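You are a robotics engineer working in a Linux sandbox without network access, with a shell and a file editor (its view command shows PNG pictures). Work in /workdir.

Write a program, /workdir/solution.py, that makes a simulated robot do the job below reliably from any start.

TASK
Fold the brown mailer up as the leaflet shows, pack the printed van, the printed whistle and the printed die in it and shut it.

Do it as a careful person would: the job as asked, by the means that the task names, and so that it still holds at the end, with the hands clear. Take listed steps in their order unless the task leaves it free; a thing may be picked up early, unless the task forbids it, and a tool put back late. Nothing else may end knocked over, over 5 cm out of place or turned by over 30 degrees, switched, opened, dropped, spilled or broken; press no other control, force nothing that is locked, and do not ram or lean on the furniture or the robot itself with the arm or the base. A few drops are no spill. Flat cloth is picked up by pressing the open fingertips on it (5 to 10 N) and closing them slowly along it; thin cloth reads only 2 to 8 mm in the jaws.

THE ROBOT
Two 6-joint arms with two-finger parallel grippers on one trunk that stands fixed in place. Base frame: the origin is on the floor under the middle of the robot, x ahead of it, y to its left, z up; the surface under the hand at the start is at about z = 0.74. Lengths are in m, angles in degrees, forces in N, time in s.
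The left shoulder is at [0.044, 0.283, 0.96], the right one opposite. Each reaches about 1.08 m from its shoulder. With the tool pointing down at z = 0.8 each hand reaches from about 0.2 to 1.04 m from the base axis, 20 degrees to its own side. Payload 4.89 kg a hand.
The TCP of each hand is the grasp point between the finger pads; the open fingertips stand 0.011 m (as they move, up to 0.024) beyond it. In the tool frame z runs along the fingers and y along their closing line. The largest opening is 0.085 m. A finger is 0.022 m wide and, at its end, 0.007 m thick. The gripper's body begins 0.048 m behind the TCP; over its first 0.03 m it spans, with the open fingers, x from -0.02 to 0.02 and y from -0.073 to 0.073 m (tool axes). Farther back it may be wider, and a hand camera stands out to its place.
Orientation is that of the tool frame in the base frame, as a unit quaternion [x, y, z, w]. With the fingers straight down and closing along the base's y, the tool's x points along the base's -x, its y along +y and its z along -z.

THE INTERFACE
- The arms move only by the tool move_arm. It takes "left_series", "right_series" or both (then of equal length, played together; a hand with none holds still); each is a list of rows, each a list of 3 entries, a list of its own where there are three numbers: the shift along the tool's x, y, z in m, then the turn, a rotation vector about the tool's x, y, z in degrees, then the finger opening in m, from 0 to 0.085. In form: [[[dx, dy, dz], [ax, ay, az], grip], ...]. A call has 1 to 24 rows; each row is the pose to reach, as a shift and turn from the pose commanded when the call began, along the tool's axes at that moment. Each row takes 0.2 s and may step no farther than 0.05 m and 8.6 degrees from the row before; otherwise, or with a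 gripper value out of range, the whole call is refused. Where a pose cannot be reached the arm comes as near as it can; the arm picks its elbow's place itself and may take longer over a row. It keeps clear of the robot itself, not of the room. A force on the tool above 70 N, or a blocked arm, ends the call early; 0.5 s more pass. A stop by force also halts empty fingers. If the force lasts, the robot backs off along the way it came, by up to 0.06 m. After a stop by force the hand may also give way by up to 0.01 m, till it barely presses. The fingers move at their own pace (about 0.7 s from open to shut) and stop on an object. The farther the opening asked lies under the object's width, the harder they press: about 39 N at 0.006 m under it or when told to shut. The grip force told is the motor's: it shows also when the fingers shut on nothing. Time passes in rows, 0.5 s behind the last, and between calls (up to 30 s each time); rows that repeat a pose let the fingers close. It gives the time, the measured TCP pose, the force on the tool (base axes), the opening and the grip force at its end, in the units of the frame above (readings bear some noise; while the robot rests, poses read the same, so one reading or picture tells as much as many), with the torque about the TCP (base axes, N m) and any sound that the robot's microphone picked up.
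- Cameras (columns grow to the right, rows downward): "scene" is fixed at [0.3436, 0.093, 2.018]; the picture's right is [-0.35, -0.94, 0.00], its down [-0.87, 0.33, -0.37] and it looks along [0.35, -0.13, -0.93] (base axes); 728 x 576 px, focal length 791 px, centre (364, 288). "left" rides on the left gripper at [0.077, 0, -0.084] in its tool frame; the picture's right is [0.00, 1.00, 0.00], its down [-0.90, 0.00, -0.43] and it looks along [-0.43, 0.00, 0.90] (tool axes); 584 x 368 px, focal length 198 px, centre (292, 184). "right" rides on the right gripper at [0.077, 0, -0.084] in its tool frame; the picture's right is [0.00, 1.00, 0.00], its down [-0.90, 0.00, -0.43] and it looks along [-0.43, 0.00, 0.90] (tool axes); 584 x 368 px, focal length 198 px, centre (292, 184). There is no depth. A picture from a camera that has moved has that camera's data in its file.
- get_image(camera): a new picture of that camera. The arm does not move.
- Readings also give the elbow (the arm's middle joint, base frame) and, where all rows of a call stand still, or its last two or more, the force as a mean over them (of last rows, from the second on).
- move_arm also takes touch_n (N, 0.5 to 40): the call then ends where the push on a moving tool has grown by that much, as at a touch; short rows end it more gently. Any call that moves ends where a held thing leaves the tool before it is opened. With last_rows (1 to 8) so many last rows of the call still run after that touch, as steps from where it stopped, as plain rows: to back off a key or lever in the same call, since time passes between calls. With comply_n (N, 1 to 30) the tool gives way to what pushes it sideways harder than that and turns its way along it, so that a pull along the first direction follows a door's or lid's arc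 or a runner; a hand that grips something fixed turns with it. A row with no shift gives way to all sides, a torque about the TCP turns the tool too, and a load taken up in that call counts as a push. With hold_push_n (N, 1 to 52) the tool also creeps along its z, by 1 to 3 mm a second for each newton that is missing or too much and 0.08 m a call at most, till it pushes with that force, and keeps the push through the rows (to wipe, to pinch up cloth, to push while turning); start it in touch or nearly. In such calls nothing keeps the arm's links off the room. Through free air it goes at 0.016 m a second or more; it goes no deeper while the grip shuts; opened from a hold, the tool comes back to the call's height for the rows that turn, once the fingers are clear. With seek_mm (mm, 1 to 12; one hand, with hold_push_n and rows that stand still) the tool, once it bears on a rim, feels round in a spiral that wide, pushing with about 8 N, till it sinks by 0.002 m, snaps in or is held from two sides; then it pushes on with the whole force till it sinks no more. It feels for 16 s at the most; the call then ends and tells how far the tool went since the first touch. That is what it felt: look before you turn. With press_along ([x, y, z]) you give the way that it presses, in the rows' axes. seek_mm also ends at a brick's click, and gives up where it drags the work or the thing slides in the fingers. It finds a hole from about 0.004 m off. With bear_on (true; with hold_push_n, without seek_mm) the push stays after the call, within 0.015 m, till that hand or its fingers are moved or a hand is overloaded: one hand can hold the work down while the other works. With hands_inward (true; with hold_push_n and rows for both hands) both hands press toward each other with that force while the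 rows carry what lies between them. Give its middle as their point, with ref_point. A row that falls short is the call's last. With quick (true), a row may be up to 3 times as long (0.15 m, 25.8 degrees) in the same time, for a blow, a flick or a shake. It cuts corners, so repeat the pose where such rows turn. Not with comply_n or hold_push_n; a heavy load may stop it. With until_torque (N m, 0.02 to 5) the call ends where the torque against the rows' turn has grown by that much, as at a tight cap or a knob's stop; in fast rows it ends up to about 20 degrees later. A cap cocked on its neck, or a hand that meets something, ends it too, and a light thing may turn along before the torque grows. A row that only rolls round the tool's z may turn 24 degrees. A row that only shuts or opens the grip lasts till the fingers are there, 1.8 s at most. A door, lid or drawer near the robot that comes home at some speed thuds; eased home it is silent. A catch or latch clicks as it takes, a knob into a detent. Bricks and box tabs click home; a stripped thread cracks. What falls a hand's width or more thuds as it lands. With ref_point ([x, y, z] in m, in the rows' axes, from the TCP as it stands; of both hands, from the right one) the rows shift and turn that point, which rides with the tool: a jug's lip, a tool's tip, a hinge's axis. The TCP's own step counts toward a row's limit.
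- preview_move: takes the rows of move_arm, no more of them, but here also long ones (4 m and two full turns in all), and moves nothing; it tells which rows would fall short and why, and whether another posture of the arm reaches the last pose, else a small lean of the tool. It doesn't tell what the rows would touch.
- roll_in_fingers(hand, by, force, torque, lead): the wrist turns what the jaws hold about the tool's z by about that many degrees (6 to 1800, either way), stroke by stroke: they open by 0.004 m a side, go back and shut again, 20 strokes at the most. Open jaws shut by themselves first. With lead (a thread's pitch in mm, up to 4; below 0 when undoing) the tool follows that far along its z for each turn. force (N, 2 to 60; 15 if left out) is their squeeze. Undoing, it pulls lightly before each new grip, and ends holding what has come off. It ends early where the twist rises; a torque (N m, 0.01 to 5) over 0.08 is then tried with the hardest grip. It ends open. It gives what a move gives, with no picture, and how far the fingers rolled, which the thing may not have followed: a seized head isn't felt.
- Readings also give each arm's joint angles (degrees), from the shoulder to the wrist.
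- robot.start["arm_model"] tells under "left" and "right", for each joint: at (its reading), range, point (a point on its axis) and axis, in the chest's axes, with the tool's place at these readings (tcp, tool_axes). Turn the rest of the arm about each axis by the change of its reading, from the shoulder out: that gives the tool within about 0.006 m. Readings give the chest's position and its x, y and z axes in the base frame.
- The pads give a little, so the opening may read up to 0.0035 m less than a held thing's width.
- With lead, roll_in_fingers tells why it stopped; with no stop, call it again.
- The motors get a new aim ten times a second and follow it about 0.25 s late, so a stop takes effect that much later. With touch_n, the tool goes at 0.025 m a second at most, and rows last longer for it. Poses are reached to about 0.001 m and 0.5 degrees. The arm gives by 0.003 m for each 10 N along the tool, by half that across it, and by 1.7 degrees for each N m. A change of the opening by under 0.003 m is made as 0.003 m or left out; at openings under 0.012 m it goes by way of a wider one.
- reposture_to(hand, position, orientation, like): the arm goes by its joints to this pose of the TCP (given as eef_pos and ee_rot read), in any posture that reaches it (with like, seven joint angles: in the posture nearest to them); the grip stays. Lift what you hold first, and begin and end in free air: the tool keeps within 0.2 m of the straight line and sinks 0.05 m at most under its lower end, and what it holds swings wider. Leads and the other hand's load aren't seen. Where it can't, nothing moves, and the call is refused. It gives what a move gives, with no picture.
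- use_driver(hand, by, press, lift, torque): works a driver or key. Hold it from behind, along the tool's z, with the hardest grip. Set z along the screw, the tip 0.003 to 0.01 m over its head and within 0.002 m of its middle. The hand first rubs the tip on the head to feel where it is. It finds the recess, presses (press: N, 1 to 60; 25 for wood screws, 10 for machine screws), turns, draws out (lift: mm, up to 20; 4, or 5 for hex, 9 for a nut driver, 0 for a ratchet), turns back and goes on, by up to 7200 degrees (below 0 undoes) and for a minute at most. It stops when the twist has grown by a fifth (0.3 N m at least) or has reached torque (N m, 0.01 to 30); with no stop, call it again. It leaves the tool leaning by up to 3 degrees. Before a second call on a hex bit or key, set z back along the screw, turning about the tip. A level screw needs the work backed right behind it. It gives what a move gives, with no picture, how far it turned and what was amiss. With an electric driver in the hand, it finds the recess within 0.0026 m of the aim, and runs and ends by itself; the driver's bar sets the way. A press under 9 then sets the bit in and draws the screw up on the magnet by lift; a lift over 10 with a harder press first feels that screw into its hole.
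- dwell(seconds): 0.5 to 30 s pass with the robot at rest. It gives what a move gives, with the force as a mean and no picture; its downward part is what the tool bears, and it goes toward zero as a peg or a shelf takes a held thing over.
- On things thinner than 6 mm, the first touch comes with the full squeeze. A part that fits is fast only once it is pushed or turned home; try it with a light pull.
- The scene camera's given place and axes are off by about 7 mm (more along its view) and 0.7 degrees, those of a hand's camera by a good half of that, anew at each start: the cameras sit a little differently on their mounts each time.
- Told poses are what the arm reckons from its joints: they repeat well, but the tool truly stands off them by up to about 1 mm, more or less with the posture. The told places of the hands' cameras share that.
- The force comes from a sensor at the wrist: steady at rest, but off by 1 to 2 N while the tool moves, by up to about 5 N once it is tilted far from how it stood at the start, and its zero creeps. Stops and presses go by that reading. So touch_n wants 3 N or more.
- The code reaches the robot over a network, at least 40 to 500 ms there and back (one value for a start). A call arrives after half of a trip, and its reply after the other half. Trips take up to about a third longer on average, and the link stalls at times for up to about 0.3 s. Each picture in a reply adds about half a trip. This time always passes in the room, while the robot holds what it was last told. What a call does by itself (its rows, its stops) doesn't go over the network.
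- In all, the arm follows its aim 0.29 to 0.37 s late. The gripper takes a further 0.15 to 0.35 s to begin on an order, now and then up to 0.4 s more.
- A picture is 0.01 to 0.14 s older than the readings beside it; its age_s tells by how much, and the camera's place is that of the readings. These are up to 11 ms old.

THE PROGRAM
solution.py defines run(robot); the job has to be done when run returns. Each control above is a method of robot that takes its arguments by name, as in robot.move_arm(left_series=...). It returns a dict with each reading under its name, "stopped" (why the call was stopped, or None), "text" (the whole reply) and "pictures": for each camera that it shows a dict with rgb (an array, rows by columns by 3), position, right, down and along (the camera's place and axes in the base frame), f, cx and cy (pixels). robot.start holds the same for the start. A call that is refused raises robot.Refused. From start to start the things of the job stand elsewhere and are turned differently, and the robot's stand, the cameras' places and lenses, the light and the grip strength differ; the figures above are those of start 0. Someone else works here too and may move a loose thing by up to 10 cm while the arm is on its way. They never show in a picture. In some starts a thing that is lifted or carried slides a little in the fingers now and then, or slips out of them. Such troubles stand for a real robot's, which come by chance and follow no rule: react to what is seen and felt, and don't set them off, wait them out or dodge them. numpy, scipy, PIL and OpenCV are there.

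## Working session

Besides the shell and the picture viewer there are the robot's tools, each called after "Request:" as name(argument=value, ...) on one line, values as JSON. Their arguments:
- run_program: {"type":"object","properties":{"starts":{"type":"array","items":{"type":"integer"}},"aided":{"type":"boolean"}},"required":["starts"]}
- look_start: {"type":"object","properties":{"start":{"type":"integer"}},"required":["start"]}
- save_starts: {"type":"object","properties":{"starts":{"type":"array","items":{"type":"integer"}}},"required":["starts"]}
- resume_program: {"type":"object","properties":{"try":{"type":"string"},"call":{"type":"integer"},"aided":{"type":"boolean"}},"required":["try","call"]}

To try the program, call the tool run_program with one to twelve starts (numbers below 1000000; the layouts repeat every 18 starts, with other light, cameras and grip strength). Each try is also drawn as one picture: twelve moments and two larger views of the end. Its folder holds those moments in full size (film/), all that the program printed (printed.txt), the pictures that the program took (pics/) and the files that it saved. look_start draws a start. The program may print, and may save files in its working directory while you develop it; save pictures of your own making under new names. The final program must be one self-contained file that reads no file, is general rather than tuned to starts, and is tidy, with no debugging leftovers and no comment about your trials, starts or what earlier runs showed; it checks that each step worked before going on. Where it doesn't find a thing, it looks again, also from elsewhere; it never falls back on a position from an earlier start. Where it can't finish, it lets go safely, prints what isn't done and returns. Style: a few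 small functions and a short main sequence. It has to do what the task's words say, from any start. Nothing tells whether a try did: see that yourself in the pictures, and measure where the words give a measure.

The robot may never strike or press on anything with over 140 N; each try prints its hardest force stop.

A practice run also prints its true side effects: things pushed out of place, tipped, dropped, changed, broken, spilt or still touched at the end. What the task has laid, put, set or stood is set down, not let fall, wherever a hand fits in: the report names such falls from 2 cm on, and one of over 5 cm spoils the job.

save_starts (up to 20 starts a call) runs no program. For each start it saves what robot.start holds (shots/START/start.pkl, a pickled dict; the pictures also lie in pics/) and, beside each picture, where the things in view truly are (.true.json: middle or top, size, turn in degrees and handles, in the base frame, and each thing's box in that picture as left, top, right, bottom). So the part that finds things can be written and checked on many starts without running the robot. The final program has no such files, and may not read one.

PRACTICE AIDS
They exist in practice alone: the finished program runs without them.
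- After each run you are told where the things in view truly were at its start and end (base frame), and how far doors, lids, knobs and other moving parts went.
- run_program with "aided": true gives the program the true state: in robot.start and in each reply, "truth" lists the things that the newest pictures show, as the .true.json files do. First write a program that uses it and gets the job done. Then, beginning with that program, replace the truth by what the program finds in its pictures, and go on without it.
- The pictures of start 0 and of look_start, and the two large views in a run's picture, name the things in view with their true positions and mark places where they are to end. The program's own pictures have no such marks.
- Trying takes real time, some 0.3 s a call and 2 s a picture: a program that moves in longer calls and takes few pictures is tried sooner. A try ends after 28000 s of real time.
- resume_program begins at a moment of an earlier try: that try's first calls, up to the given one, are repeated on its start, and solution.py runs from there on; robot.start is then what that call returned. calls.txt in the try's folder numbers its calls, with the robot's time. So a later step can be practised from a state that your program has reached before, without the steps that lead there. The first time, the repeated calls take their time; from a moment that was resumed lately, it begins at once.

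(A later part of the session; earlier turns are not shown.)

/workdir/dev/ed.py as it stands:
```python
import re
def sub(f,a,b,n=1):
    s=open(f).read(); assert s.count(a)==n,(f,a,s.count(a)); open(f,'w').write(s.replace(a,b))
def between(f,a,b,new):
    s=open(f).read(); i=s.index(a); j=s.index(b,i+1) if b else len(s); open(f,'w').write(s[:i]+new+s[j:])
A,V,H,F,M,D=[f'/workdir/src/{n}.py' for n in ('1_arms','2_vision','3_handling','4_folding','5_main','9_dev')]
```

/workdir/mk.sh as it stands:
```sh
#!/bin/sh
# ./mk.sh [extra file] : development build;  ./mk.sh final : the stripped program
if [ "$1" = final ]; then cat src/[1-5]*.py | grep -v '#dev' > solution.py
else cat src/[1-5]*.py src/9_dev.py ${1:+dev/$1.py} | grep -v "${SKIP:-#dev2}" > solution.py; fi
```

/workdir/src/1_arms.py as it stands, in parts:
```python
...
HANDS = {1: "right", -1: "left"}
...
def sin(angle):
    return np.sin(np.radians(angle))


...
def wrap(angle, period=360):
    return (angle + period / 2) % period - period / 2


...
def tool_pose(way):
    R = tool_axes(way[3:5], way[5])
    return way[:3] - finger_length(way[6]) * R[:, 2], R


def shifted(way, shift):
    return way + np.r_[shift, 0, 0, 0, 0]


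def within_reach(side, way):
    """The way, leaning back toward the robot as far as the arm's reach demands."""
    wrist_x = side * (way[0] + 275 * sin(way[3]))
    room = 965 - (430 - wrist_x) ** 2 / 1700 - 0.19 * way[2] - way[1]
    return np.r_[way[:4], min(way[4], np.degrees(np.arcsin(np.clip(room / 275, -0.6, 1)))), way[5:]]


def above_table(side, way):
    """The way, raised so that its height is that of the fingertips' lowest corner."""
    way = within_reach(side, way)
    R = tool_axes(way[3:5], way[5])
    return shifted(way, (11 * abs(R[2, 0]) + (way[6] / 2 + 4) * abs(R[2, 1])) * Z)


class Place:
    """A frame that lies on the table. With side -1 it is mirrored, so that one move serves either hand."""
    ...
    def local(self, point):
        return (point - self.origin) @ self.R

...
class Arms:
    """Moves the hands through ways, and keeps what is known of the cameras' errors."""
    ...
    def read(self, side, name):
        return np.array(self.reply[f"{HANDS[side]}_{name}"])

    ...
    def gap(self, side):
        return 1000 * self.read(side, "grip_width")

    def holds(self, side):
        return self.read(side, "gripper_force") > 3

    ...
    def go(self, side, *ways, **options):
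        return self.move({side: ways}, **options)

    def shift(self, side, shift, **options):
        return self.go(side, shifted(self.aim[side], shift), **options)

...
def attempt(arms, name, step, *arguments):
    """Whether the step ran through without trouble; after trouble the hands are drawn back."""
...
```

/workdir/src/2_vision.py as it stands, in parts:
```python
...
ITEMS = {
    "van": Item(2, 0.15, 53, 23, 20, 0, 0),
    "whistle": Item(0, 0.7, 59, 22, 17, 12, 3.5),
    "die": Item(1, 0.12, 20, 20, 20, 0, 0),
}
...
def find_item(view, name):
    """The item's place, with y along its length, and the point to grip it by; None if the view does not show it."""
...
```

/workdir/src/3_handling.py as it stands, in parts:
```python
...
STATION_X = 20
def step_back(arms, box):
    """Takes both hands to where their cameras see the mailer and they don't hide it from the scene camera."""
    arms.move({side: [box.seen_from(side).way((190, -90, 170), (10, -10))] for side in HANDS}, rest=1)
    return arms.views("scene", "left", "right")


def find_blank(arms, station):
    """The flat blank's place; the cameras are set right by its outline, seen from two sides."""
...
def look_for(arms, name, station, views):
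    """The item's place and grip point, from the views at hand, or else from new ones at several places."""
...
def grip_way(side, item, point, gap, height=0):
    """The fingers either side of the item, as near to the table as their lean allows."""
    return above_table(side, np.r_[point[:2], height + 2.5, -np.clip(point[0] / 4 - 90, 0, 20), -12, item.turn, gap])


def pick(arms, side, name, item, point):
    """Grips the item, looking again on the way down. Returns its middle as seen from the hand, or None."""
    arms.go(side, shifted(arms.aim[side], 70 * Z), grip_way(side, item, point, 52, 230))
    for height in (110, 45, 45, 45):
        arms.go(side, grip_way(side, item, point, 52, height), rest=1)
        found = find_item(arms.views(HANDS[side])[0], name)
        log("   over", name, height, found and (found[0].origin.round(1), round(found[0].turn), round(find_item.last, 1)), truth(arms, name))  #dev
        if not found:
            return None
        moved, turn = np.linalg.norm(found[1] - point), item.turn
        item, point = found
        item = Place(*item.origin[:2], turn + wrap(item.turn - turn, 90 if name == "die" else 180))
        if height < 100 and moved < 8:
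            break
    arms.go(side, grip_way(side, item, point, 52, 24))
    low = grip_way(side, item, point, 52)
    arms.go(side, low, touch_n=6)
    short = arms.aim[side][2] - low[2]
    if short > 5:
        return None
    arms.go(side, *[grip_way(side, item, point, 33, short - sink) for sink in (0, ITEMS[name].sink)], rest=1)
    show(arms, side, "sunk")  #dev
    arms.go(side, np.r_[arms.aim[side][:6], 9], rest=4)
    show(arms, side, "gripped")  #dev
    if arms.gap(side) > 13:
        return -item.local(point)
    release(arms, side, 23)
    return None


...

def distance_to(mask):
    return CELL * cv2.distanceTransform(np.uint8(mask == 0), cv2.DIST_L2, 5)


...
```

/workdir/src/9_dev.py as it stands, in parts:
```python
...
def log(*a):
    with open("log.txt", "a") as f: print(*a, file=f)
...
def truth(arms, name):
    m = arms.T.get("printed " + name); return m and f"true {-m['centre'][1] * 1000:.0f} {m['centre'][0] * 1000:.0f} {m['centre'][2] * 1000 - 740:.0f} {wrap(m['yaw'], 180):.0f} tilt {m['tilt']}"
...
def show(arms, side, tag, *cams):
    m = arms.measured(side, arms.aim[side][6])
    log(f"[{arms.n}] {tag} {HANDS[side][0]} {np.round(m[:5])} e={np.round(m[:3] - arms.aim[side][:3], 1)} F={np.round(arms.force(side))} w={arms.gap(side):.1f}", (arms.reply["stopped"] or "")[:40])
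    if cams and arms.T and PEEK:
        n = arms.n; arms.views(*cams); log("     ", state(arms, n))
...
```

Request:
run_program(starts=[10,28,108442], aided=true)

```text
start 10: the program ran to its end; ended at 300 s after 189 calls; force stops 0; side effects: none; picture: runs/075_start10/film.png
truly, at the start (base frame, m): brown mailer middle [0.74, -0.099, 0.741], turned -94.0 degrees; printed van middle [0.954, -0.307, 0.75], turned 129.0 degrees; brown mailer inside top [0.744, -0.1, 0.743], turned -94.0 degrees; printed whistle middle [1.043, -0.427, 0.748], turned 26.0 degrees; printed die middle [1.005, 0.201, 0.75], turned 173.0 degrees; brown mailer right front ear middle [0.653, -0.195, 0.741], turned to -0.0 degrees (shut 90.0, open 0.0); brown mailer right inner wall middle [0.726, -0.275, 0.741], turned to -0.0 degrees (shut 90.0, open 0.0); brown mailer right wall top middle [0.729, -0.244, 0.741], turned to -0.0 degrees (shut 90.0, open 0.0); brown mailer right outer wall middle [0.731, -0.211, 0.741], turned to -0.0 degrees (shut 90.0, open 0.0); brown mailer front wall middle [0.66, -0.093, 0.741], turned to 0.0 degrees (shut 90.0, open 0.0); brown mailer left front ear middle [0.669, 0.009, 0.741], turned to -0.0 degrees (shut 90.0, open 0.0); brown mailer right back ear middle [0.811, -0.207, 0.741], turned to 0.0 degrees (shut 90.0, open 0.0); brown mailer left inner wall middle [0.753, 0.077, 0.741], turned to -0.0 degrees (shut 90.0, open 0.0); brown mailer left wall top middle [0.751, 0.045, 0.741], turned to -0.0 degrees (shut 90.0, open 0.0); brown mailer left outer wall middle [0.748, 0.013, 0.741], turned to -0.0 degrees (shut 90.0, open 0.0); brown mailer back wall middle [0.82, -0.105, 0.741], turned to -0.0 degrees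 (shut 90.0, open 0.0)
truly, at the end (base frame, m): brown mailer middle [0.74, -0.099, 0.741], turned -94.0 degrees; printed van middle [0.95, -0.299, 0.75], turned -135.0 degrees; brown mailer inside top [0.744, -0.1, 0.743], turned -94.0 degrees; printed whistle middle [0.803, -0.44, 0.748], turned 118.0 degrees; printed die middle [1.005, 0.201, 0.75], turned 173.0 degrees; brown mailer left inner wall middle [0.753, 0.077, 0.741], turned to -0.0 degrees (shut 90.0, open 0.0); brown mailer left front ear middle [0.669, 0.009, 0.741], turned to -0.0 degrees (shut 90.0, open 0.0); brown mailer right lid wing middle [0.892, -0.204, 0.741], turned to 0.0 degrees (shut 90.0, open 0.0); brown mailer left wall top middle [0.751, 0.045, 0.741], turned to -0.0 degrees (shut 90.0, open 0.0); brown mailer left outer wall middle [0.748, 0.013, 0.741], turned to -0.0 degrees (shut 90.0, open 0.0); brown mailer right back ear middle [0.811, -0.207, 0.741], turned to 0.0 degrees (shut 90.0, open 0.0); brown mailer tuck flap middle [0.974, -0.117, 0.741], turned to -0.0 degrees (shut 90.0, open 0.0); brown mailer lid middle [0.899, -0.111, 0.741], turned to -0.0 degrees (shut 90.0, open 0.0); nozzle middle [0.825, 0.335, 0.761], turned -90.0 degrees; brown mailer right inner wall middle [0.726, -0.275, 0.741], turned to -0.0 degrees (shut 90.0, open 0.0); brown mailer right wall top middle [0.729, -0.244, 0.741], turned to -0.0 degrees (shut 90.0, open 0.0)
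truly, parts that move: brown mailer right front ear turns from 90 (shut) to 0 (open) degrees: -0 at the start, -0 to -0 on the way, -0 at the end; brown mailer right inner wall turns from 90 (shut) to 0 (open) degrees: -0 at the start, -0 to -0 on the way, -0 at the end; brown mailer right wall top turns from 90 (shut) to 0 (open) degrees: -0 at the start, -0 to -0 on the way, -0 at the end; brown mailer right outer wall turns from 90 (shut) to 0 (open) degrees: -0 at the start, -0 to -0 on the way, -0 at the end; brown mailer front wall turns from 90 (shut) to 0 (open) degrees: 0 at the start, 0 to 0 on the way, 0 at the end; brown mailer left front ear turns from 90 (shut) to 0 (open) degrees: -0 at the start, -0 to -0 on the way, -0 at the end; brown mailer right back ear turns from 90 (shut) to 0 (open) degrees: 0 at the start, 0 to 0 on the way, 0 at the end; brown mailer left inner wall turns from 90 (shut) to 0 (open) degrees: -0 at the start, -0 to -0 on the way, -0 at the end

start 28: the program ran to its end; ended at 328 s after 184 calls; force stops 0; side effects: printed van was let fall 4 cm into its place; picture: runs/075_start28/film.png
truly, at the start (base frame, m): brown mailer middle [0.74, -0.099, 0.741], turned -94.0 degrees; printed van middle [0.954, -0.307, 0.75], turned 129.0 degrees; brown mailer inside top [0.744, -0.1, 0.743], turned -94.0 degrees; printed whistle middle [1.043, -0.427, 0.748], turned 26.0 degrees; printed die middle [1.005, 0.201, 0.75], turned 173.0 degrees; brown mailer right inner wall middle [0.726, -0.275, 0.741], turned to -0.0 degrees (shut 90.0, open 0.0); brown mailer left front ear middle [0.669, 0.009, 0.741], turned to -0.0 degrees (shut 90.0, open 0.0); brown mailer right wall top middle [0.729,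 -0.244, 0.741], turned to -0.0 degrees (shut 90.0, open 0.0); brown mailer right front ear middle [0.653, -0.195, 0.741], turned to -0.0 degrees (shut 90.0, open 0.0); brown mailer right outer wall middle [0.731, -0.211, 0.741], turned to -0.0 degrees (shut 90.0, open 0.0); brown mailer left inner wall middle [0.753, 0.077, 0.741], turned to -0.0 degrees (shut 90.0, open 0.0); brown mailer left wall top middle [0.751, 0.045, 0.741], turned to -0.0 degrees (shut 90.0, open 0.0); brown mailer left outer wall middle [0.748, 0.013, 0.741], turned to -0.0 degrees (shut 90.0, open 0.0); brown mailer right back ear middle [0.811, -0.207, 0.741], turned to 0.0 degrees (shut 90.0, open 0.0); brown mailer front wall middle [0.66, -0.093, 0.741], turned to 0.0 degrees (shut 90.0, open 0.0); brown mailer left back ear middle [0.826, -0.003, 0.741], turned to 0.0 degrees (shut 90.0, open 0.0)
truly, at the end (base frame, m): brown mailer middle [0.74, -0.099, 0.741], turned -94.0 degrees; printed van middle [0.954, -0.314, 0.75], turned -90.0 degrees; brown mailer inside top [0.744, -0.1, 0.743], turned -94.0 degrees; printed whistle middle [0.963, -0.446, 0.748], turned 114.0 degrees; printed die middle [1.005, 0.201, 0.75], turned 173.0 degrees; brown mailer left inner wall middle [0.753, 0.077, 0.741], turned to -0.0 degrees (shut 90.0, open 0.0); brown mailer left front ear middle [0.669, 0.009, 0.741], turned to -0.0 degrees (shut 90.0, open 0.0); brown mailer left wall top middle [0.751, 0.045, 0.741], turned to -0.0 degrees (shut 90.0, open 0.0); brown mailer right lid wing middle [0.892, -0.204, 0.741], turned to 0.0 degrees (shut 90.0, open 0.0); brown mailer left outer wall middle [0.748, 0.013, 0.741], turned to -0.0 degrees (shut 90.0, open 0.0); brown mailer right back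 ear middle [0.811, -0.207, 0.741], turned to 0.0 degrees (shut 90.0, open 0.0); brown mailer tuck flap middle [0.974, -0.117, 0.741], turned to -0.0 degrees (shut 90.0, open 0.0); brown mailer lid middle [0.899, -0.111, 0.741], turned to -0.0 degrees (shut 90.0, open 0.0); nozzle middle [0.825, 0.335, 0.761], turned -90.0 degrees; brown mailer right inner wall middle [0.726, -0.275, 0.741], turned to -0.0 degrees (shut 90.0, open 0.0); nozzle holder middle [0.821, 0.335, 0.749], turned -90.0 degrees
truly, parts that move: brown mailer right inner wall turns from 90 (shut) to 0 (open) degrees: -0 at the start, -0 to -0 on the way, -0 at the end; brown mailer left front ear turns from 90 (shut) to 0 (open) degrees: -0 at the start, -0 to -0 on the way, -0 at the end; brown mailer right wall top turns from 90 (shut) to 0 (open) degrees: -0 at the start, -0 to -0 on the way, -0 at the end; brown mailer right front ear turns from 90 (shut) to 0 (open) degrees: -0 at the start, -0 to -0 on the way, -0 at the end; brown mailer right outer wall turns from 90 (shut) to 0 (open) degrees: -0 at the start, -0 to -0 on the way, -0 at the end; brown mailer left inner wall turns from 90 (shut) to 0 (open) degrees: -0 at the start, -0 to -0 on the way, -0 at the end; brown mailer left wall top turns from 90 (shut) to 0 (open) degrees: -0 at the start, -0 to -0 on the way, -0 at the end; brown mailer left outer wall turns from 90 (shut) to 0 (open) degrees: -0 at the start, -0 to -0 on the way, -0 at the end

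start 108442: the program ran to its end; ended at 286 s after 177 calls; force stops 0; side effects: none; picture: runs/075_start108442/film.png
truly, at the start (base frame, m): brown mailer middle [0.74, -0.099, 0.741], turned -94.0 degrees; printed van middle [0.954, -0.307, 0.75], turned 129.0 degrees; brown mailer inside top [0.744, -0.1, 0.743], turned -94.0 degrees; printed whistle middle [1.043, -0.427, 0.748], turned 26.0 degrees; printed die middle [1.005, 0.201, 0.75], turned 173.0 degrees; brown mailer right inner wall middle [0.726, -0.275, 0.741], turned to -0.0 degrees (shut 90.0, open 0.0); brown mailer right front ear middle [0.653, -0.195, 0.741], turned to -0.0 degrees (shut 90.0, open 0.0); brown mailer right wall top middle [0.729, -0.244, 0.741], turned to -0.0 degrees (shut 90.0, open 0.0); brown mailer right outer wall middle [0.731, -0.211, 0.741], turned to -0.0 degrees (shut 90.0, open 0.0); brown mailer front wall middle [0.66, -0.093, 0.741], turned to 0.0 degrees (shut 90.0, open 0.0); brown mailer right back ear middle [0.811, -0.207, 0.741], turned to 0.0 degrees (shut 90.0, open 0.0); brown mailer left front ear middle [0.669, 0.009, 0.741], turned to -0.0 degrees (shut 90.0, open 0.0); brown mailer back wall middle [0.82, -0.105, 0.741], turned to -0.0 degrees (shut 90.0, open 0.0); brown mailer left inner wall middle [0.753, 0.077, 0.741], turned to -0.0 degrees (shut 90.0, open 0.0); brown mailer right lid wing middle [0.892, -0.204, 0.741], turned to 0.0 degrees (shut 90.0, open 0.0); brown mailer left wall top middle [0.751, 0.045, 0.741], turned to -0.0 degrees (shut 90.0, open 0.0)
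truly, at the end (base frame, m): brown mailer middle [0.74, -0.099, 0.741], turned -94.0 degrees; printed van middle [0.949, -0.303, 0.75], turned -91.0 degrees; brown mailer inside top [0.744, -0.1, 0.743], turned -94.0 degrees; printed whistle middle [0.79, -0.433, 0.748], turned 15.0 degrees; printed die middle [1.005, 0.201, 0.75], turned 173.0 degrees; brown mailer left inner wall middle [0.753, 0.077, 0.741], turned to -0.0 degrees (shut 90.0, open 0.0); brown mailer left front ear middle [0.669, 0.009, 0.741], turned to -0.0 degrees (shut 90.0, open 0.0); brown mailer right lid wing middle [0.892, -0.204, 0.741], turned to 0.0 degrees (shut 90.0, open 0.0); brown mailer left wall top middle [0.751, 0.045, 0.741], turned to -0.0 degrees (shut 90.0, open 0.0); brown mailer left outer wall middle [0.748, 0.013, 0.741], turned to -0.0 degrees (shut 90.0, open 0.0); brown mailer right back ear middle [0.811, -0.207, 0.741], turned to 0.0 degrees (shut 90.0, open 0.0); brown mailer tuck flap middle [0.974, -0.117, 0.741], turned to -0.0 degrees (shut 90.0, open 0.0); brown mailer lid middle [0.899, -0.111, 0.741], turned to -0.0 degrees (shut 90.0, open 0.0); nozzle middle [0.825, 0.335, 0.761], turned -90.0 degrees; brown mailer right inner wall middle [0.726, -0.275, 0.741], turned to -0.0 degrees (shut 90.0, open 0.0); brown mailer right wall top middle [0.729, -0.244, 0.741], turned to -0.0 degrees (shut 90.0, open 0.0)
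truly, parts that move: brown mailer right inner wall turns from 90 (shut) to 0 (open) degrees: -0 at the start, -0 to -0 on the way, -0 at the end; brown mailer right front ear turns from 90 (shut) to 0 (open) degrees: -0 at the start, -0 to -0 on the way, -0 at the end; brown mailer right wall top turns from 90 (shut) to 0 (open) degrees: -0 at the start, -0 to -0 on the way, -0 at the end; brown mailer right outer wall turns from 90 (shut) to 0 (open) degrees: -0 at the start, -0 to -0 on the way, -0 at the end; brown mailer front wall turns from 90 (shut) to 0 (open) degrees: 0 at the start, 0 to 0 on the way, 0 at the end; brown mailer right back ear turns from 90 (shut) to 0 (open) degrees: 0 at the start, 0 to 0 on the way, 0 at the end; brown mailer left front ear turns from 90 (shut) to 0 (open) degrees: -0 at the start, -0 to -0 on the way, -0 at the end; brown mailer back wall turns from 90 (shut) to 0 (open) degrees: -0 at the start, -0 to -0 on the way, -0 at the end
```

```bash
cd /workdir; for s in 10 28 108442; do echo == $s; grep "gripped\| 45 \|held\|heard" runs/075_start$s/log.txt | sed 's/(array.*true/true/' | cut -c1-110 | paste - - ; done
```

```text
== 10
   over whistle 45 true 427 1043 8 26 tilt 0	[17] gripped r [ 423. 1049.    8.  -16.  -19.] e=[0.5 0.2 0.1] F=[-1. -1.  0.] w=23.5 
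   over whistle 45 true 441 1039 8 72 tilt 0	[34] gripped r [ 433. 1041.    9.  -18.  -17.] e=[ 0.2 -0.2  1.2] F=[-1. -1.  3.] w=24.4 
   over whistle 45 true 447 1052 8 -69 tilt 0	[51] gripped r [ 438. 1050.    9.  -20.  -19.] e=[-0.5  0.5  0.3] F=[-2. -1. -0.] w=23.5 
   over whistle 45 true 448 994 8 49 tilt 0	[68] gripped r [442. 998.   8. -20. -12.] e=[0.1 0.  0.5] F=[-1. -1.  2.] w=24.4 
   over whistle 45 true 447 1050 8 9 tilt 0	[85] gripped r [ 444. 1054.    9.  -20.  -20.] e=[-0.1 -0.2  0. ] F=[-1. -1. -0.] w=22.5 
   over whistle 45 true 406 999 8 69 tilt 0	[102] gripped r [ 398. 1002.    5.   -9.  -12.] e=[0.4 0.3 0.1] F=[-0.  0.  3.] w=23.9 
   over whistle 45 true 437 907 8 -63 tilt 0	[119] gripped r [429. 901.   6. -17. -12.] e=[ 0.2 -0.7  0.2] F=[-1. -0.  0.] w=23.1 
   over van 45 true 307 954 10 -51 tilt 0	[136] gripped r [307. 954.   7.  -0. -12.] e=[ 0.2 -0.2 -0.1] F=[ 0. -0. -0.] w=23.1 
   over van 45 true 441 1051 10 -10 tilt 0	[153] gripped r [ 441. 1050.   14.  -20.  -20.] e=[-0.5 -0.1  1.4] F=[-1. -1.  2.] w=24.4 
[154] carried r [ 434. 1042.   53.  -18.  -20.] e=[0. 0. 0.] F=[-1. -0. -0.] w=9.7 stopped in row 4 (right han	   over van 45 true 444 1050 10 8 tilt 0
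[168] gripped r [ 445. 1050.   14.  -20.  -19.] e=[0.4 0.3 0.9] F=[-2. -1.  2.] w=24.8 	   over van 45 true 299 1040 10 47 tilt 0
[185] gripped r [ 299. 1040.   10.   -0.  -18.] e=[-0.1 -0.   0.2] F=[-1.  0. -1.] w=23.9 	
== 28
   over whistle 45 true 427 1043 8 26 tilt 0	[17] gripped r [ 421. 1053.    8.  -15.  -20.] e=[-0.1  0.6 -0.1] F=[-1. -0.  1.] w=24.0 
   over whistle 45 true 438 1038 8 64 tilt 0	[34] gripped r [ 427. 1042.    7.  -17.  -17.] e=[-0.   0.2 -0.2] F=[-1. -0.  1.] w=24.4 
   over whistle 45 true 449 1051 8 -76 tilt 0	[51] gripped r [ 441. 1051.    8.  -20.  -19.] e=[0.6 0.1 0. ] F=[-1.  0.  1.] w=23.5 
   over whistle 45 true 448 995 8 50 tilt 0	[69] gripped r [ 438. 1002.    7.  -20.  -12.] e=[-0.1 -0.5  0.3] F=[-1. -1.  1.] w=24.0 
[70] carried r [ 440. 1016.   51.  -20.  -15.] e=[0. 0. 0.] F=[-1. -1.  1.] w=8.4 stopped in row 5 (right hand	   over whistle 45 true 459 994 8 11 tilt 0
[84] gripped r [ 456. 1004.    8.  -20.  -12.] e=[-0.3 -0.3 -0.3] F=[-1. -0.  2.] w=24.0 	   over whistle 45 true 411 996 8 72 tilt 0
[101] gripped r [ 399. 1000.    6.  -10.  -12.] e=[-0.  -0.2  0.9] F=[-0. -0.  3.] w=23.1 	   over whistle 45 true 442 904 8 -70 tilt 0
[118] gripped r [435. 903.   7. -19. -12.] e=[0.3 0.1 1.1] F=[-1.  0.  1.] w=9.9 	   over van 45 true 307 954 10 -51 tilt 0
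[133] gripped r [307. 956.   8.   0. -12.] e=[-0.6 -0.1  0.5] F=[-0. -0.  0.] w=23.5 	   over van 45 true 440 1052 10 -19 tilt 0
[150] gripped r [ 439. 1056.   11.  -19.  -20.] e=[-0.3  0.3  0. ] F=[-1. -0.  1.] w=24.0 	   over van 45 true 404 993 10 28 tilt 0
[167] gripped r [402. 995.  11. -10. -12.] e=[-0.3 -0.1  2.6] F=[-1. -1.  4.] w=23.1 	[168] carried r [ 300. 1040.   30.   -0.  -19.] e=[0. 0. 0.] F=[-0.  0.  0.] w=9.2 stopped in row 12 (right ha
   over van 45 true 316 1053 10 41 tilt 0	[182] gripped r [ 313. 1054.   11.    0.  -22.] e=[ 0.4 -0.2  0.4] F=[-0.  0.  0.] w=24.0 
[183] carried r [301. 950.  38.  -0. -12.] e=[0. 0. 0.] F=[-0. -0. -0.] w=8.4 stopped in row 7 (right hand): t	
== 108442
   over whistle 45 true 427 1043 8 26 tilt 0	[17] gripped r [ 422. 1051.    9.  -16.  -19.] e=[0.2 0.  0.3] F=[1. 2. 3.] w=22.8 
   over whistle 45 true 446 1040 8 62 tilt 0	[34] gripped r [ 436. 1044.   13.  -19.  -19.] e=[-0.5  0.2  4.6] F=[ 2.  2. 10.] w=10.4 
   over whistle 45 true 451 1045 8 56 tilt 0	[49] gripped r [ 442. 1051.   13.  -20.  -20.] e=[0.  1.  4.3] F=[2. 0. 7.] w=10.4 
   over whistle 45 true 455 1047 8 47 tilt 0	[64] gripped r [ 447. 1053.   14.  -20.  -20.] e=[-0.4  0.5  4.5] F=[1. 0. 9.] w=8.8 
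   over whistle 45 true 461 1050 8 28 tilt 0	   resumed after stopped in row 3 (right hand): the held thing left the tool;
[80] gripped r [ 458. 1056.   14.  -20.  -20.] e=[0.6 0.7 4. ] F=[1. 0. 6.] w=9.7 	   over whistle 45 None true 427 976 8 11 tilt 0
   over whistle 45 true 427 976 8 11 tilt 0	[105] gripped r [425. 986.   7. -16. -12.] e=[-0.3  0.6  0.3] F=[1. 0. 1.] w=22.8 
   over van 45 true 307 954 10 -51 tilt 0	[122] gripped r [309. 955.   8.   0. -12.] e=[-0.2  0.1  0.4] F=[0. 1. 4.] w=22.8 
   over van 45 true 437 1048 10 -9 tilt 0	[139] gripped r [ 437. 1052.   15.  -19.  -20.] e=[-0.6  1.1  2.5] F=[1. 0. 4.] w=23.2 
   over van 45 true 406 994 10 48 tilt 0	[156] gripped r [403. 996.  11. -11. -12.] e=[-0.1  0.2  3.1] F=[1. 1. 5.] w=22.8 
   over van 45 true 302 1040 10 88 tilt 0	[173] gripped r [ 298. 1040.   12.    0.  -18.] e=[-0.2  0.5  3.2] F=[-0.  1.  5.] w=22.8 
```

```bash
cd /workdir; python - <<'E'
exec(open('/workdir/dev/ed.py').read())
sub(V,"17, 12, 3.5)","17, 12, 6)")
E
cat > dev/pk.py <<'E'

def run(robot):
    arms = Arms(robot)
    box, views = find_blank(arms, Place(STATION_X, 645))
    station = Place(STATION_X, 700)
    for spot, turn in [((440, 1045), 45), ((445, 1050), 45), ((450, 1050), 30), ((440, 1050), 60), ((440, 1040), 0), ((440, 1040), -45), ((400, 1000), 85), ((300, 1040), 85), ((300, 950), 0), ((300, 950), 45), ((300, 950), -85), ((400, 800), 0)]:
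        found = look_for(arms, "whistle", station, step_back(arms, station))
        def route(side, offset):
            return [grip_way(side, Place(0, 0, turn), np.array(spot, float), 22, h) for h in (45, 20)]
        attempt(arms, "whistle", put, "whistle", found, route)
E
./mk.sh pk
```

```text
(no output)
```

Request:
run_program(starts=[108442,82], aided=true)

```text
start 108442: the program ran to its end; ended at 218 s after 118 calls; force stops 0; side effects: none; picture: runs/076_start108442/film.png
truly, at the start (base frame, m): brown mailer middle [0.74, -0.099, 0.741], turned -94.0 degrees; printed van middle [0.954, -0.307, 0.75], turned 129.0 degrees; brown mailer inside top [0.744, -0.1, 0.743], turned -94.0 degrees; printed whistle middle [1.043, -0.427, 0.748], turned 26.0 degrees; printed die middle [1.005, 0.201, 0.75], turned 173.0 degrees; brown mailer right inner wall middle [0.726, -0.275, 0.741], turned to -0.0 degrees (shut 90.0, open 0.0); brown mailer right front ear middle [0.653, -0.195, 0.741], turned to -0.0 degrees (shut 90.0, open 0.0); brown mailer right wall top middle [0.729, -0.244, 0.741], turned to -0.0 degrees (shut 90.0, open 0.0); brown mailer right outer wall middle [0.731, -0.211, 0.741], turned to -0.0 degrees (shut 90.0, open 0.0); brown mailer front wall middle [0.66, -0.093, 0.741], turned to 0.0 degrees (shut 90.0, open 0.0); brown mailer right back ear middle [0.811, -0.207, 0.741], turned to 0.0 degrees (shut 90.0, open 0.0); brown mailer left front ear middle [0.669, 0.009, 0.741], turned to -0.0 degrees (shut 90.0, open 0.0); brown mailer back wall middle [0.82, -0.105, 0.741], turned to -0.0 degrees (shut 90.0, open 0.0); brown mailer left inner wall middle [0.753, 0.077, 0.741], turned to -0.0 degrees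 (shut 90.0, open 0.0); brown mailer right lid wing middle [0.892, -0.204, 0.741], turned to 0.0 degrees (shut 90.0, open 0.0); brown mailer left wall top middle [0.751, 0.045, 0.741], turned to -0.0 degrees (shut 90.0, open 0.0)
truly, at the end (base frame, m): brown mailer middle [0.74, -0.099, 0.741], turned -94.0 degrees; printed van middle [0.954, -0.307, 0.75], turned 129.0 degrees; brown mailer inside top [0.744, -0.1, 0.743], turned -94.0 degrees; printed whistle middle [1.108, -0.422, 0.748], turned 92.0 degrees; printed die middle [1.005, 0.201, 0.75], turned 173.0 degrees; brown mailer left front ear middle [0.669, 0.009, 0.741], turned to -0.0 degrees (shut 90.0, open 0.0); brown mailer left inner wall middle [0.753, 0.077, 0.741], turned to -0.0 degrees (shut 90.0, open 0.0); brown mailer left wall top middle [0.751, 0.045, 0.741], turned to -0.0 degrees (shut 90.0, open 0.0); brown mailer left outer wall middle [0.748, 0.013, 0.741], turned to -0.0 degrees (shut 90.0, open 0.0); nozzle middle [0.825, 0.335, 0.761], turned -90.0 degrees; nozzle holder middle [0.821, 0.335, 0.749], turned -90.0 degrees; brown mailer front wall middle [0.66, -0.093, 0.741], turned to 0.0 degrees (shut 90.0, open 0.0); brown mailer right lid wing middle [0.892, -0.204, 0.741], turned to 0.0 degrees (shut 90.0, open 0.0); brown mailer left back ear middle [0.826, -0.003, 0.741], turned to 0.0 degrees (shut 90.0, open 0.0); silicone sock middle [0.765, 0.47, 0.757], turned 0.0 degrees; brown mailer tuck flap middle [0.974, -0.117, 0.741], turned to -0.0 degrees (shut 90.0, open 0.0)
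truly, parts that move: brown mailer right inner wall turns from 90 (shut) to 0 (open) degrees: -0 at the start, -0 to -0 on the way, -0 at the end; brown mailer right front ear turns from 90 (shut) to 0 (open) degrees: -0 at the start, -0 to -0 on the way, -0 at the end; brown mailer right wall top turns from 90 (shut) to 0 (open) degrees: -0 at the start, -0 to -0 on the way, -0 at the end; brown mailer right outer wall turns from 90 (shut) to 0 (open) degrees: -0 at the start, -0 to -0 on the way, -0 at the end; brown mailer front wall turns from 90 (shut) to 0 (open) degrees: 0 at the start, 0 to 0 on the way, 0 at the end; brown mailer right back ear turns from 90 (shut) to 0 (open) degrees: 0 at the start, 0 to 0 on the way, 0 at the end; brown mailer left front ear turns from 90 (shut) to 0 (open) degrees: -0 at the start, -0 to -0 on the way, -0 at the end; brown mailer back wall turns from 90 (shut) to 0 (open) degrees: -0 at the start, -0 to -0 on the way, -0 at the end
Trouble in whistle: a pose is out of reach
Trouble in whistle: a pose is out of reach
Trouble in whistle: a pose is out of reach
Trouble in whistle: a pose is out of reach
Trouble in whistle: a pose is out of reach
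Trouble in whistle: a pose is out of reach
Trouble in whistle: a pose is out of reach
Trouble in whistle: a pose is out of reach
Trouble in whistle: a pose is out of reach

start 82: the program ran to its end; ended at 282 s after 192 calls; force stops 0; side effects: none; picture: runs/076_start82/film.png
truly, at the start (base frame, m): brown mailer middle [0.74, -0.099, 0.741], turned -94.0 degrees; printed van middle [0.954, -0.307, 0.75], turned 129.0 degrees; brown mailer inside top [0.744, -0.1, 0.743], turned -94.0 degrees; printed whistle middle [1.043, -0.427, 0.748], turned 26.0 degrees; printed die middle [1.005, 0.201, 0.75], turned 173.0 degrees; brown mailer left inner wall middle [0.753, 0.077, 0.741], turned to -0.0 degrees (shut 90.0, open 0.0); brown mailer left wall top middle [0.751, 0.045, 0.741], turned to -0.0 degrees (shut 90.0, open 0.0); brown mailer left front ear middle [0.669, 0.009, 0.741], turned to -0.0 degrees (shut 90.0, open 0.0); brown mailer left outer wall middle [0.748, 0.013, 0.741], turned to -0.0 degrees (shut 90.0, open 0.0); nozzle middle [0.825, 0.335, 0.761], turned -90.0 degrees; nozzle holder middle [0.821, 0.335, 0.749], turned -90.0 degrees; brown mailer left back ear middle [0.826, -0.003, 0.741], turned to 0.0 degrees (shut 90.0, open 0.0); brown mailer right inner wall middle [0.726, -0.275, 0.741], turned to -0.0 degrees (shut 90.0, open 0.0); brown mailer right wall top middle [0.729, -0.244, 0.741], turned to -0.0 degrees (shut 90.0, open 0.0); brown mailer right front ear middle [0.653, -0.195, 0.741], turned to -0.0 degrees (shut 90.0, open 0.0); brown mailer front wall middle [0.66, -0.093, 0.741], turned to 0.0 degrees (shut 90.0, open 0.0)
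truly, at the end (base frame, m): brown mailer middle [0.74, -0.099, 0.741], turned -94.0 degrees; printed van middle [0.954, -0.308, 0.75], turned 130.0 degrees; brown mailer inside top [0.744, -0.1, 0.743], turned -94.0 degrees; printed whistle middle [0.958, -0.295, 0.768], turned -156.0 degrees; printed die middle [1.005, 0.201, 0.75], turned 173.0 degrees; brown mailer left inner wall middle [0.753, 0.077, 0.741], turned to -0.0 degrees (shut 90.0, open 0.0); brown mailer left front ear middle [0.669, 0.009, 0.741], turned to -0.0 degrees (shut 90.0, open 0.0); brown mailer right lid wing middle [0.892, -0.204, 0.741], turned to 0.0 degrees (shut 90.0, open 0.0); brown mailer left wall top middle [0.751, 0.045, 0.741], turned to -0.0 degrees (shut 90.0, open 0.0); brown mailer left outer wall middle [0.748, 0.013, 0.741], turned to -0.0 degrees (shut 90.0, open 0.0); brown mailer right back ear middle [0.811, -0.207, 0.741], turned to 0.0 degrees (shut 90.0, open 0.0); brown mailer tuck flap middle [0.974, -0.117, 0.741], turned to -0.0 degrees (shut 90.0, open 0.0); brown mailer lid middle [0.899, -0.111, 0.741], turned to -0.0 degrees (shut 90.0, open 0.0); nozzle middle [0.825, 0.335, 0.761], turned -90.0 degrees; nozzle holder middle [0.821, 0.335, 0.749], turned -90.0 degrees; brown mailer right inner wall middle [0.726, -0.275, 0.741], turned to -0.0 degrees (shut 90.0, open 0.0)
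truly, parts that move: brown mailer left inner wall turns from 90 (shut) to 0 (open) degrees: -0 at the start, -0 to -0 on the way, -0 at the end; brown mailer left wall top turns from 90 (shut) to 0 (open) degrees: -0 at the start, -0 to -0 on the way, -0 at the end; brown mailer left front ear turns from 90 (shut) to 0 (open) degrees: -0 at the start, -0 to -0 on the way, -0 at the end; brown mailer left outer wall turns from 90 (shut) to 0 (open) degrees: -0 at the start, -0 to -0 on the way, -0 at the end; brown mailer left back ear turns from 90 (shut) to 0 (open) degrees: 0 at the start, 0 to 0 on the way, 0 at the end; brown mailer right inner wall turns from 90 (shut) to 0 (open) degrees: -0 at the start, -0 to -0 on the way, -0 at the end; brown mailer right wall top turns from 90 (shut) to 0 (open) degrees: -0 at the start, -0 to -0 on the way, -0 at the end; brown mailer right front ear turns from 90 (shut) to 0 (open) degrees: -0 at the start, -0 to -0 on the way, -0 at the end
```

```bash
cd /workdir; for s in 108442 82; do echo == $s; grep "gripped\| 45 \|held\|heard\|sunk" runs/076_start$s/log.txt | sed 's/ *over.*true/@/; s/.*sunk.*F=/ sunk F=/; s/\[[0-9]*\] //; s/e=\[0. 0. 0.\].*w=/w=/' | cut -c1-100 | tr -d '\n' | tr '@' '\n'; echo; done
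```

```text
== 108442

 427 1043 8 26 tilt 0 sunk F=[ 0. -1.  5.] w=32.8 gripped r [ 422. 1051.    7.  -15.  -19.] e=[-0.2 -0.3  1. ] F=[-0.  2.  4.] w=23.7 
 454 1041 8 71 tilt 0 sunk F=[1. 0. 5.] w=32.8    resumed after stopped in row 6 (right hand): the held thing left the tool;gripped r [ 443. 1045.   13.  -20.  -18.] e=[-0.5  1.1  6.6] F=[ 0.  1. 10.] w=9.7 
 418 1099 8 89 tilt 0
 418 1099 8 89 tilt 0 sunk F=[ 0. -1.  7.] w=33.6    resumed after stopped in row 4 (right hand): the held thing left the tool;gripped r [ 406. 1099.   13.  -12.  -30.] e=[-0.5  1.2  5.2] F=[-0.  2.  9.] w=8.8 
== 82

 427 1043 8 26 tilt 0 sunk F=[-0. -0.  4.] w=33.6 gripped r [ 422. 1050.    8.  -15.  -19.] e=[-0.2  0.7  1.9] F=[ 1. -0.  4.] w=23.5 
 453 1043 8 64 tilt 0 sunk F=[-0. -2.  6.] w=33.1 gripped r [ 444. 1047.   13.  -20.  -19.] e=[-0.4  1.   7. ] F=[ 0. -1. 10.] w=11.6 
 462 1052 8 72 tilt 0 sunk F=[ 1. -1.  6.] w=33.1 gripped r [ 454. 1055.    6.  -20.  -20.] e=[ 0.2  0.4 -0.3] F=[ 1. -0. -0.] w=8.4 
 517 1028 8 66 tilt 0 sunk F=[ 1. -2.  5.] w=33.1 gripped r [ 508. 1032.    7.  -20.  -14.] e=[0.2 0.2 1.8] F=[ 0. -0.  3.] w=24.9 
 450 1050 8 84 tilt 0 sunk F=[ 1. -2.  5.] w=33.6 gripped r [ 441. 1052.    9.  -20.  -20.] e=[0.2 0.8 1.8] F=[ 1. -1.  4.] w=24.4 
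 447 1035 8 13 tilt 0 sunk F=[0. 1. 4.] w=33.1 gripped r [ 445. 1040.    8.  -20.  -17.] e=[ 0.5 -0.3  2. ] F=[0. 1. 3.] w=23.2 
 439 1033 8 -20 tilt 0 sunk F=[-0. -0.  3.] w=33.1 gripped r [ 441. 1041.    5.  -20.  -17.] e=[0.  0.8 2.5] F=[-0.  0.  3.] w=22.0 
 411 1007 8 -66 tilt 0 sunk F=[-0. -1.  5.] w=33.1 gripped r [ 401. 1003.    4.  -10.  -12.] e=[0.6 0.5 2.3] F=[ 1. -1.  5.] w=22.0 
 290 1039 8 85 tilt 0 sunk F=[-1. -1.  5.] w=33.1 gripped r [ 300. 1038.    6.    0.  -17.] e=[-1.  -0.6  2.6] F=[-0. -1.  5.] w=23.5 
 295 959 28 23 tilt 0
 295 958 28 24 tilt 0
 295 958 28 24 tilt 0
 295 959 28 24 tilt 0
```

```bash
cd /workdir; python - <<'E'
import glob,re,numpy as np
n=0;runs=0
for f in sorted(glob.glob('runs/*/log.txt')):
    L=open(f).read().split('\n'); last=None; picks=0
    for l in L:
        m=re.match(r'\s+seen (\w+) \[\s*(-?\d+)\.\s+(\d+)\.',l)
        if m: last=(m[1],np.array([float(m[2]),float(m[3])])); picks+=1; continue
        m=re.match(r'\s+over (\w+) (\d+) (None|\(array\(\[\s*(-?[\d.]+),\s*([\d.]+))',l.replace(' ,',','))
        if m and last:
            if m[3]=='None': print(f[5:-8],'pick',picks,m[1],m[2],last[1],'-> None',l[l.find('true'):]); last=None; continue
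            p=np.array([float(m[4]),float(m[5])])
            if np.linalg.norm(p-last[1])>18: print(f[5:-8],'pick',picks,m[1],m[2],last[1],'->',p)
            last=(m[1],p)
    n+=picks; runs+=picks>0
print(n,runs)
E
ls dev | tr '\n' ' '
```

```text
062_start1021 pick 3 whistle 45 [372.7 879.7] -> [392.8 809.1]
062_start1022 pick 1 whistle 45 [277.2 798.7] -> None e
062_start1024 pick 1 van 45 [286.1 700.2] -> [277.1 632.4]
072_start28 pick 8 van 110 [312. 943.] -> None true 567 808 10 8 tilt 180
075_start108442 pick 6 whistle 45 [ 461.9 1052. ] -> None true 427 976 8 11 tilt 0
076_start108442 pick 3 whistle 45 [ 465.2 1056.1] -> [ 418.5 1093.9]
136 21
aid.py core.py dry.py dry2.py e1.py e2.py e3.py e4.py e5.py e6.py e7.py e8.py e9.py ear.py ed.py f1.py f2.py f3.py f4.py f5.py g1.py g1x.py g2.py g20017.py g42123.py g75282.py hyp.py hyp2.py hyp3.py kin.py lib.py model.py mont.py packed.py pk.py pv.py r1.py r2.py rect.py reg.py res.py res2.py slot.py st.py steps.py strip.py sum.py t1.py t2.py t3.py t4.py t5.py tab.sh tx.py vision.py vt.py wh.py 
```

```bash
cd /workdir; python - <<'E'
exec(open('/workdir/dev/ed.py').read())
sub(V,"17, 12, 6)","17, 12, 5)")
between(A,"def within_reach","def above_table",'''def within_reach(side, way):
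    """The way, leaning back toward the robot as far as the arm's reach demands, and cut short where that ends."""
    wrist_x = side * (way[0] + 275 * sin(way[3]))
    wrist_y = 965 - (430 - wrist_x) ** 2 / 1700 - 0.19 * way[2]
    y = min(way[1], wrist_y + 170)
    return np.r_[way[0], y, way[2:4], min(way[4], np.degrees(np.arcsin(min((wrist_y - y) / 275, 1)))), way[5:]]


''')
between(H,"def pick(","def distance_to",'''def slant(way):
    """The sine of the angle by which the fingers' closing line is off level."""
    return abs(tool_pose(way)[1][2, 1])


def hover(arms, side, name, item, point):
    """Comes down over the item, looking again on the way. Returns its place and grip point, or None if it is gone."""
    arms.go(side, shifted(arms.aim[side], 70 * Z), grip_way(side, item, point, 52, 230))
    for height in (110, 45, 45, 45):
        arms.go(side, grip_way(side, item, point, 52, height), rest=1)
        found = find_item(arms.views(HANDS[side])[0], name)
        log("   over", name, height, found and (found[0].origin.round(1), round(found[0].turn), round(find_item.last, 1)), truth(arms, name))  #dev
        if not found:
            return None
        moved, turn = np.linalg.norm(found[1] - point), item.turn
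        item, point = found
        item = Place(*item.origin[:2], turn + wrap(item.turn - turn, 90 if name == "die" else 180))
        if height < 100 and moved < 8:
            break
    return item, point


def release(arms, side, width):
    """Opens the fingers; wider where they slant, as the item could tip and jam between them."""
    way = arms.aim[side]
    arms.go(side, np.r_[shifted(way, (0.5 + 12 * slant(way)) * Z)[:6], width + 10 + 50 * slant(way)], rest=3)


def grip(arms, side, name, item, point, gap=52):
    """Whether the fingers, coming down that far apart, got hold of the item."""
    arms.go(side, *[grip_way(side, item, point, gap, height) for height in (45, 24)])
    low = grip_way(side, item, point, gap)
    arms.go(side, low, touch_n=6)
    short = arms.aim[side][2] - low[2]
    if short > 5:
        return False
    arms.go(side, *[grip_way(side, item, point, gap - 19, short - sink) for sink in (0, ITEMS[name].sink)], rest=1)
    show(arms, side, "sunk")  #dev
    arms.go(side, np.r_[arms.aim[side][:6], 9], rest=4)
    show(arms, side, "gripped")  #dev
    if arms.gap(side) > 13:
        return True
    release(arms, side, 23)
    return False


def carry(arms, side, ways):
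    """Carries what the hand holds through the ways and sets it down where they end, or where the hand is stopped."""
    shut, width = arms.aim[side][6], arms.gap(side)
    with suppress(Failed):
        arms.go(side, shifted(arms.aim[side], 42 * Z), *[np.r_[way[:6], shut] for way in ways], carrying=True, rest=1)
    show(arms, side, "carried")  #dev
    if arms.holds(side):
        arms.shift(side, -(arms.aim[side][2] + 2) * Z, touch_n=3, carrying=True)
        show(arms, side, "down")  #dev
        release(arms, side, width)
        show(arms, side, "released")  #dev


def fetch_nearer(arms, side, name, item):
    """Takes a far item with level fingers, whichever way it lies, and sets it down a hand's width nearer."""
    lean = grip_way(side, item, item.origin, 52)[3:5]
    level = Place(turn=-np.degrees(np.arctan(lean[0] / lean[1])))
    log("   fetching", name, level.turn)  #dev
    if grip(arms, side, name, level, item.origin, 82):
        carry(arms, side, [shifted(arms.aim[side], np.r_[90 * lean / np.hypot(*lean), 25])])


def put(arms, name, found, route):
    """Takes the item along route(side, offset), where the offset is from the grip to the item's middle."""
    side = 1 if found[1][0] > 0 else -1
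    log("   seen", name, found[0].origin.round(), round(found[0].turn))  #dev
    found = hover(arms, side, name, *found)
    if found and slant(grip_way(side, *found, 52)) > 0.36:
        fetch_nearer(arms, side, name, found[0])
    elif found and grip(arms, side, name, *found):
        carry(arms, side, route(side, -found[0].local(found[1])))
    clear = shifted(arms.aim[side], (100 - arms.aim[side][2]) * np.array([*sin(arms.aim[side][3:5]), 1]))
    arms.go(side, clear, shifted(clear, 130 * Z))


''')
E
cat > dev/pk.py <<'E'

def run(robot):
    arms = Arms(robot)
    box, views = find_blank(arms, Place(STATION_X, 645))
    station = Place(STATION_X, 700)
    def move(name, spot, turn):
        "until it has been carried along the route"
        done = []
        def route(side, offset):
            done.append(1)
            return [grip_way(side, Place(0, 0, turn), np.array(spot, float), 22, h) for h in (45, 20)]
        for _ in range(4):
            found = look_for(arms, name, station, step_back(arms, station))
            attempt(arms, name, put, name, found, route)
            if done: return
        log("GAVE UP")
    move("van", (330, 800), 0)
    for spot, turn in [((445, 1050), 45), ((410, 1100), 85), ((330, 1110), -60), ((500, 1050), 30), ((400, 1120), 0), ((420, 700), 0)]: move("whistle", spot, turn)
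    for spot, turn in [((400, 1100), 88), ((440, 1060), 45), ((330, 1100), -55), ((330, 950), 0)]: move("van", spot, turn)
    for spot, turn in [((-270, 1100), 44), ((-300, 1110), -20), ((-200, 950), 0)]: move("die", spot, turn)
E
./mk.sh pk
```

```text
(no output)
```

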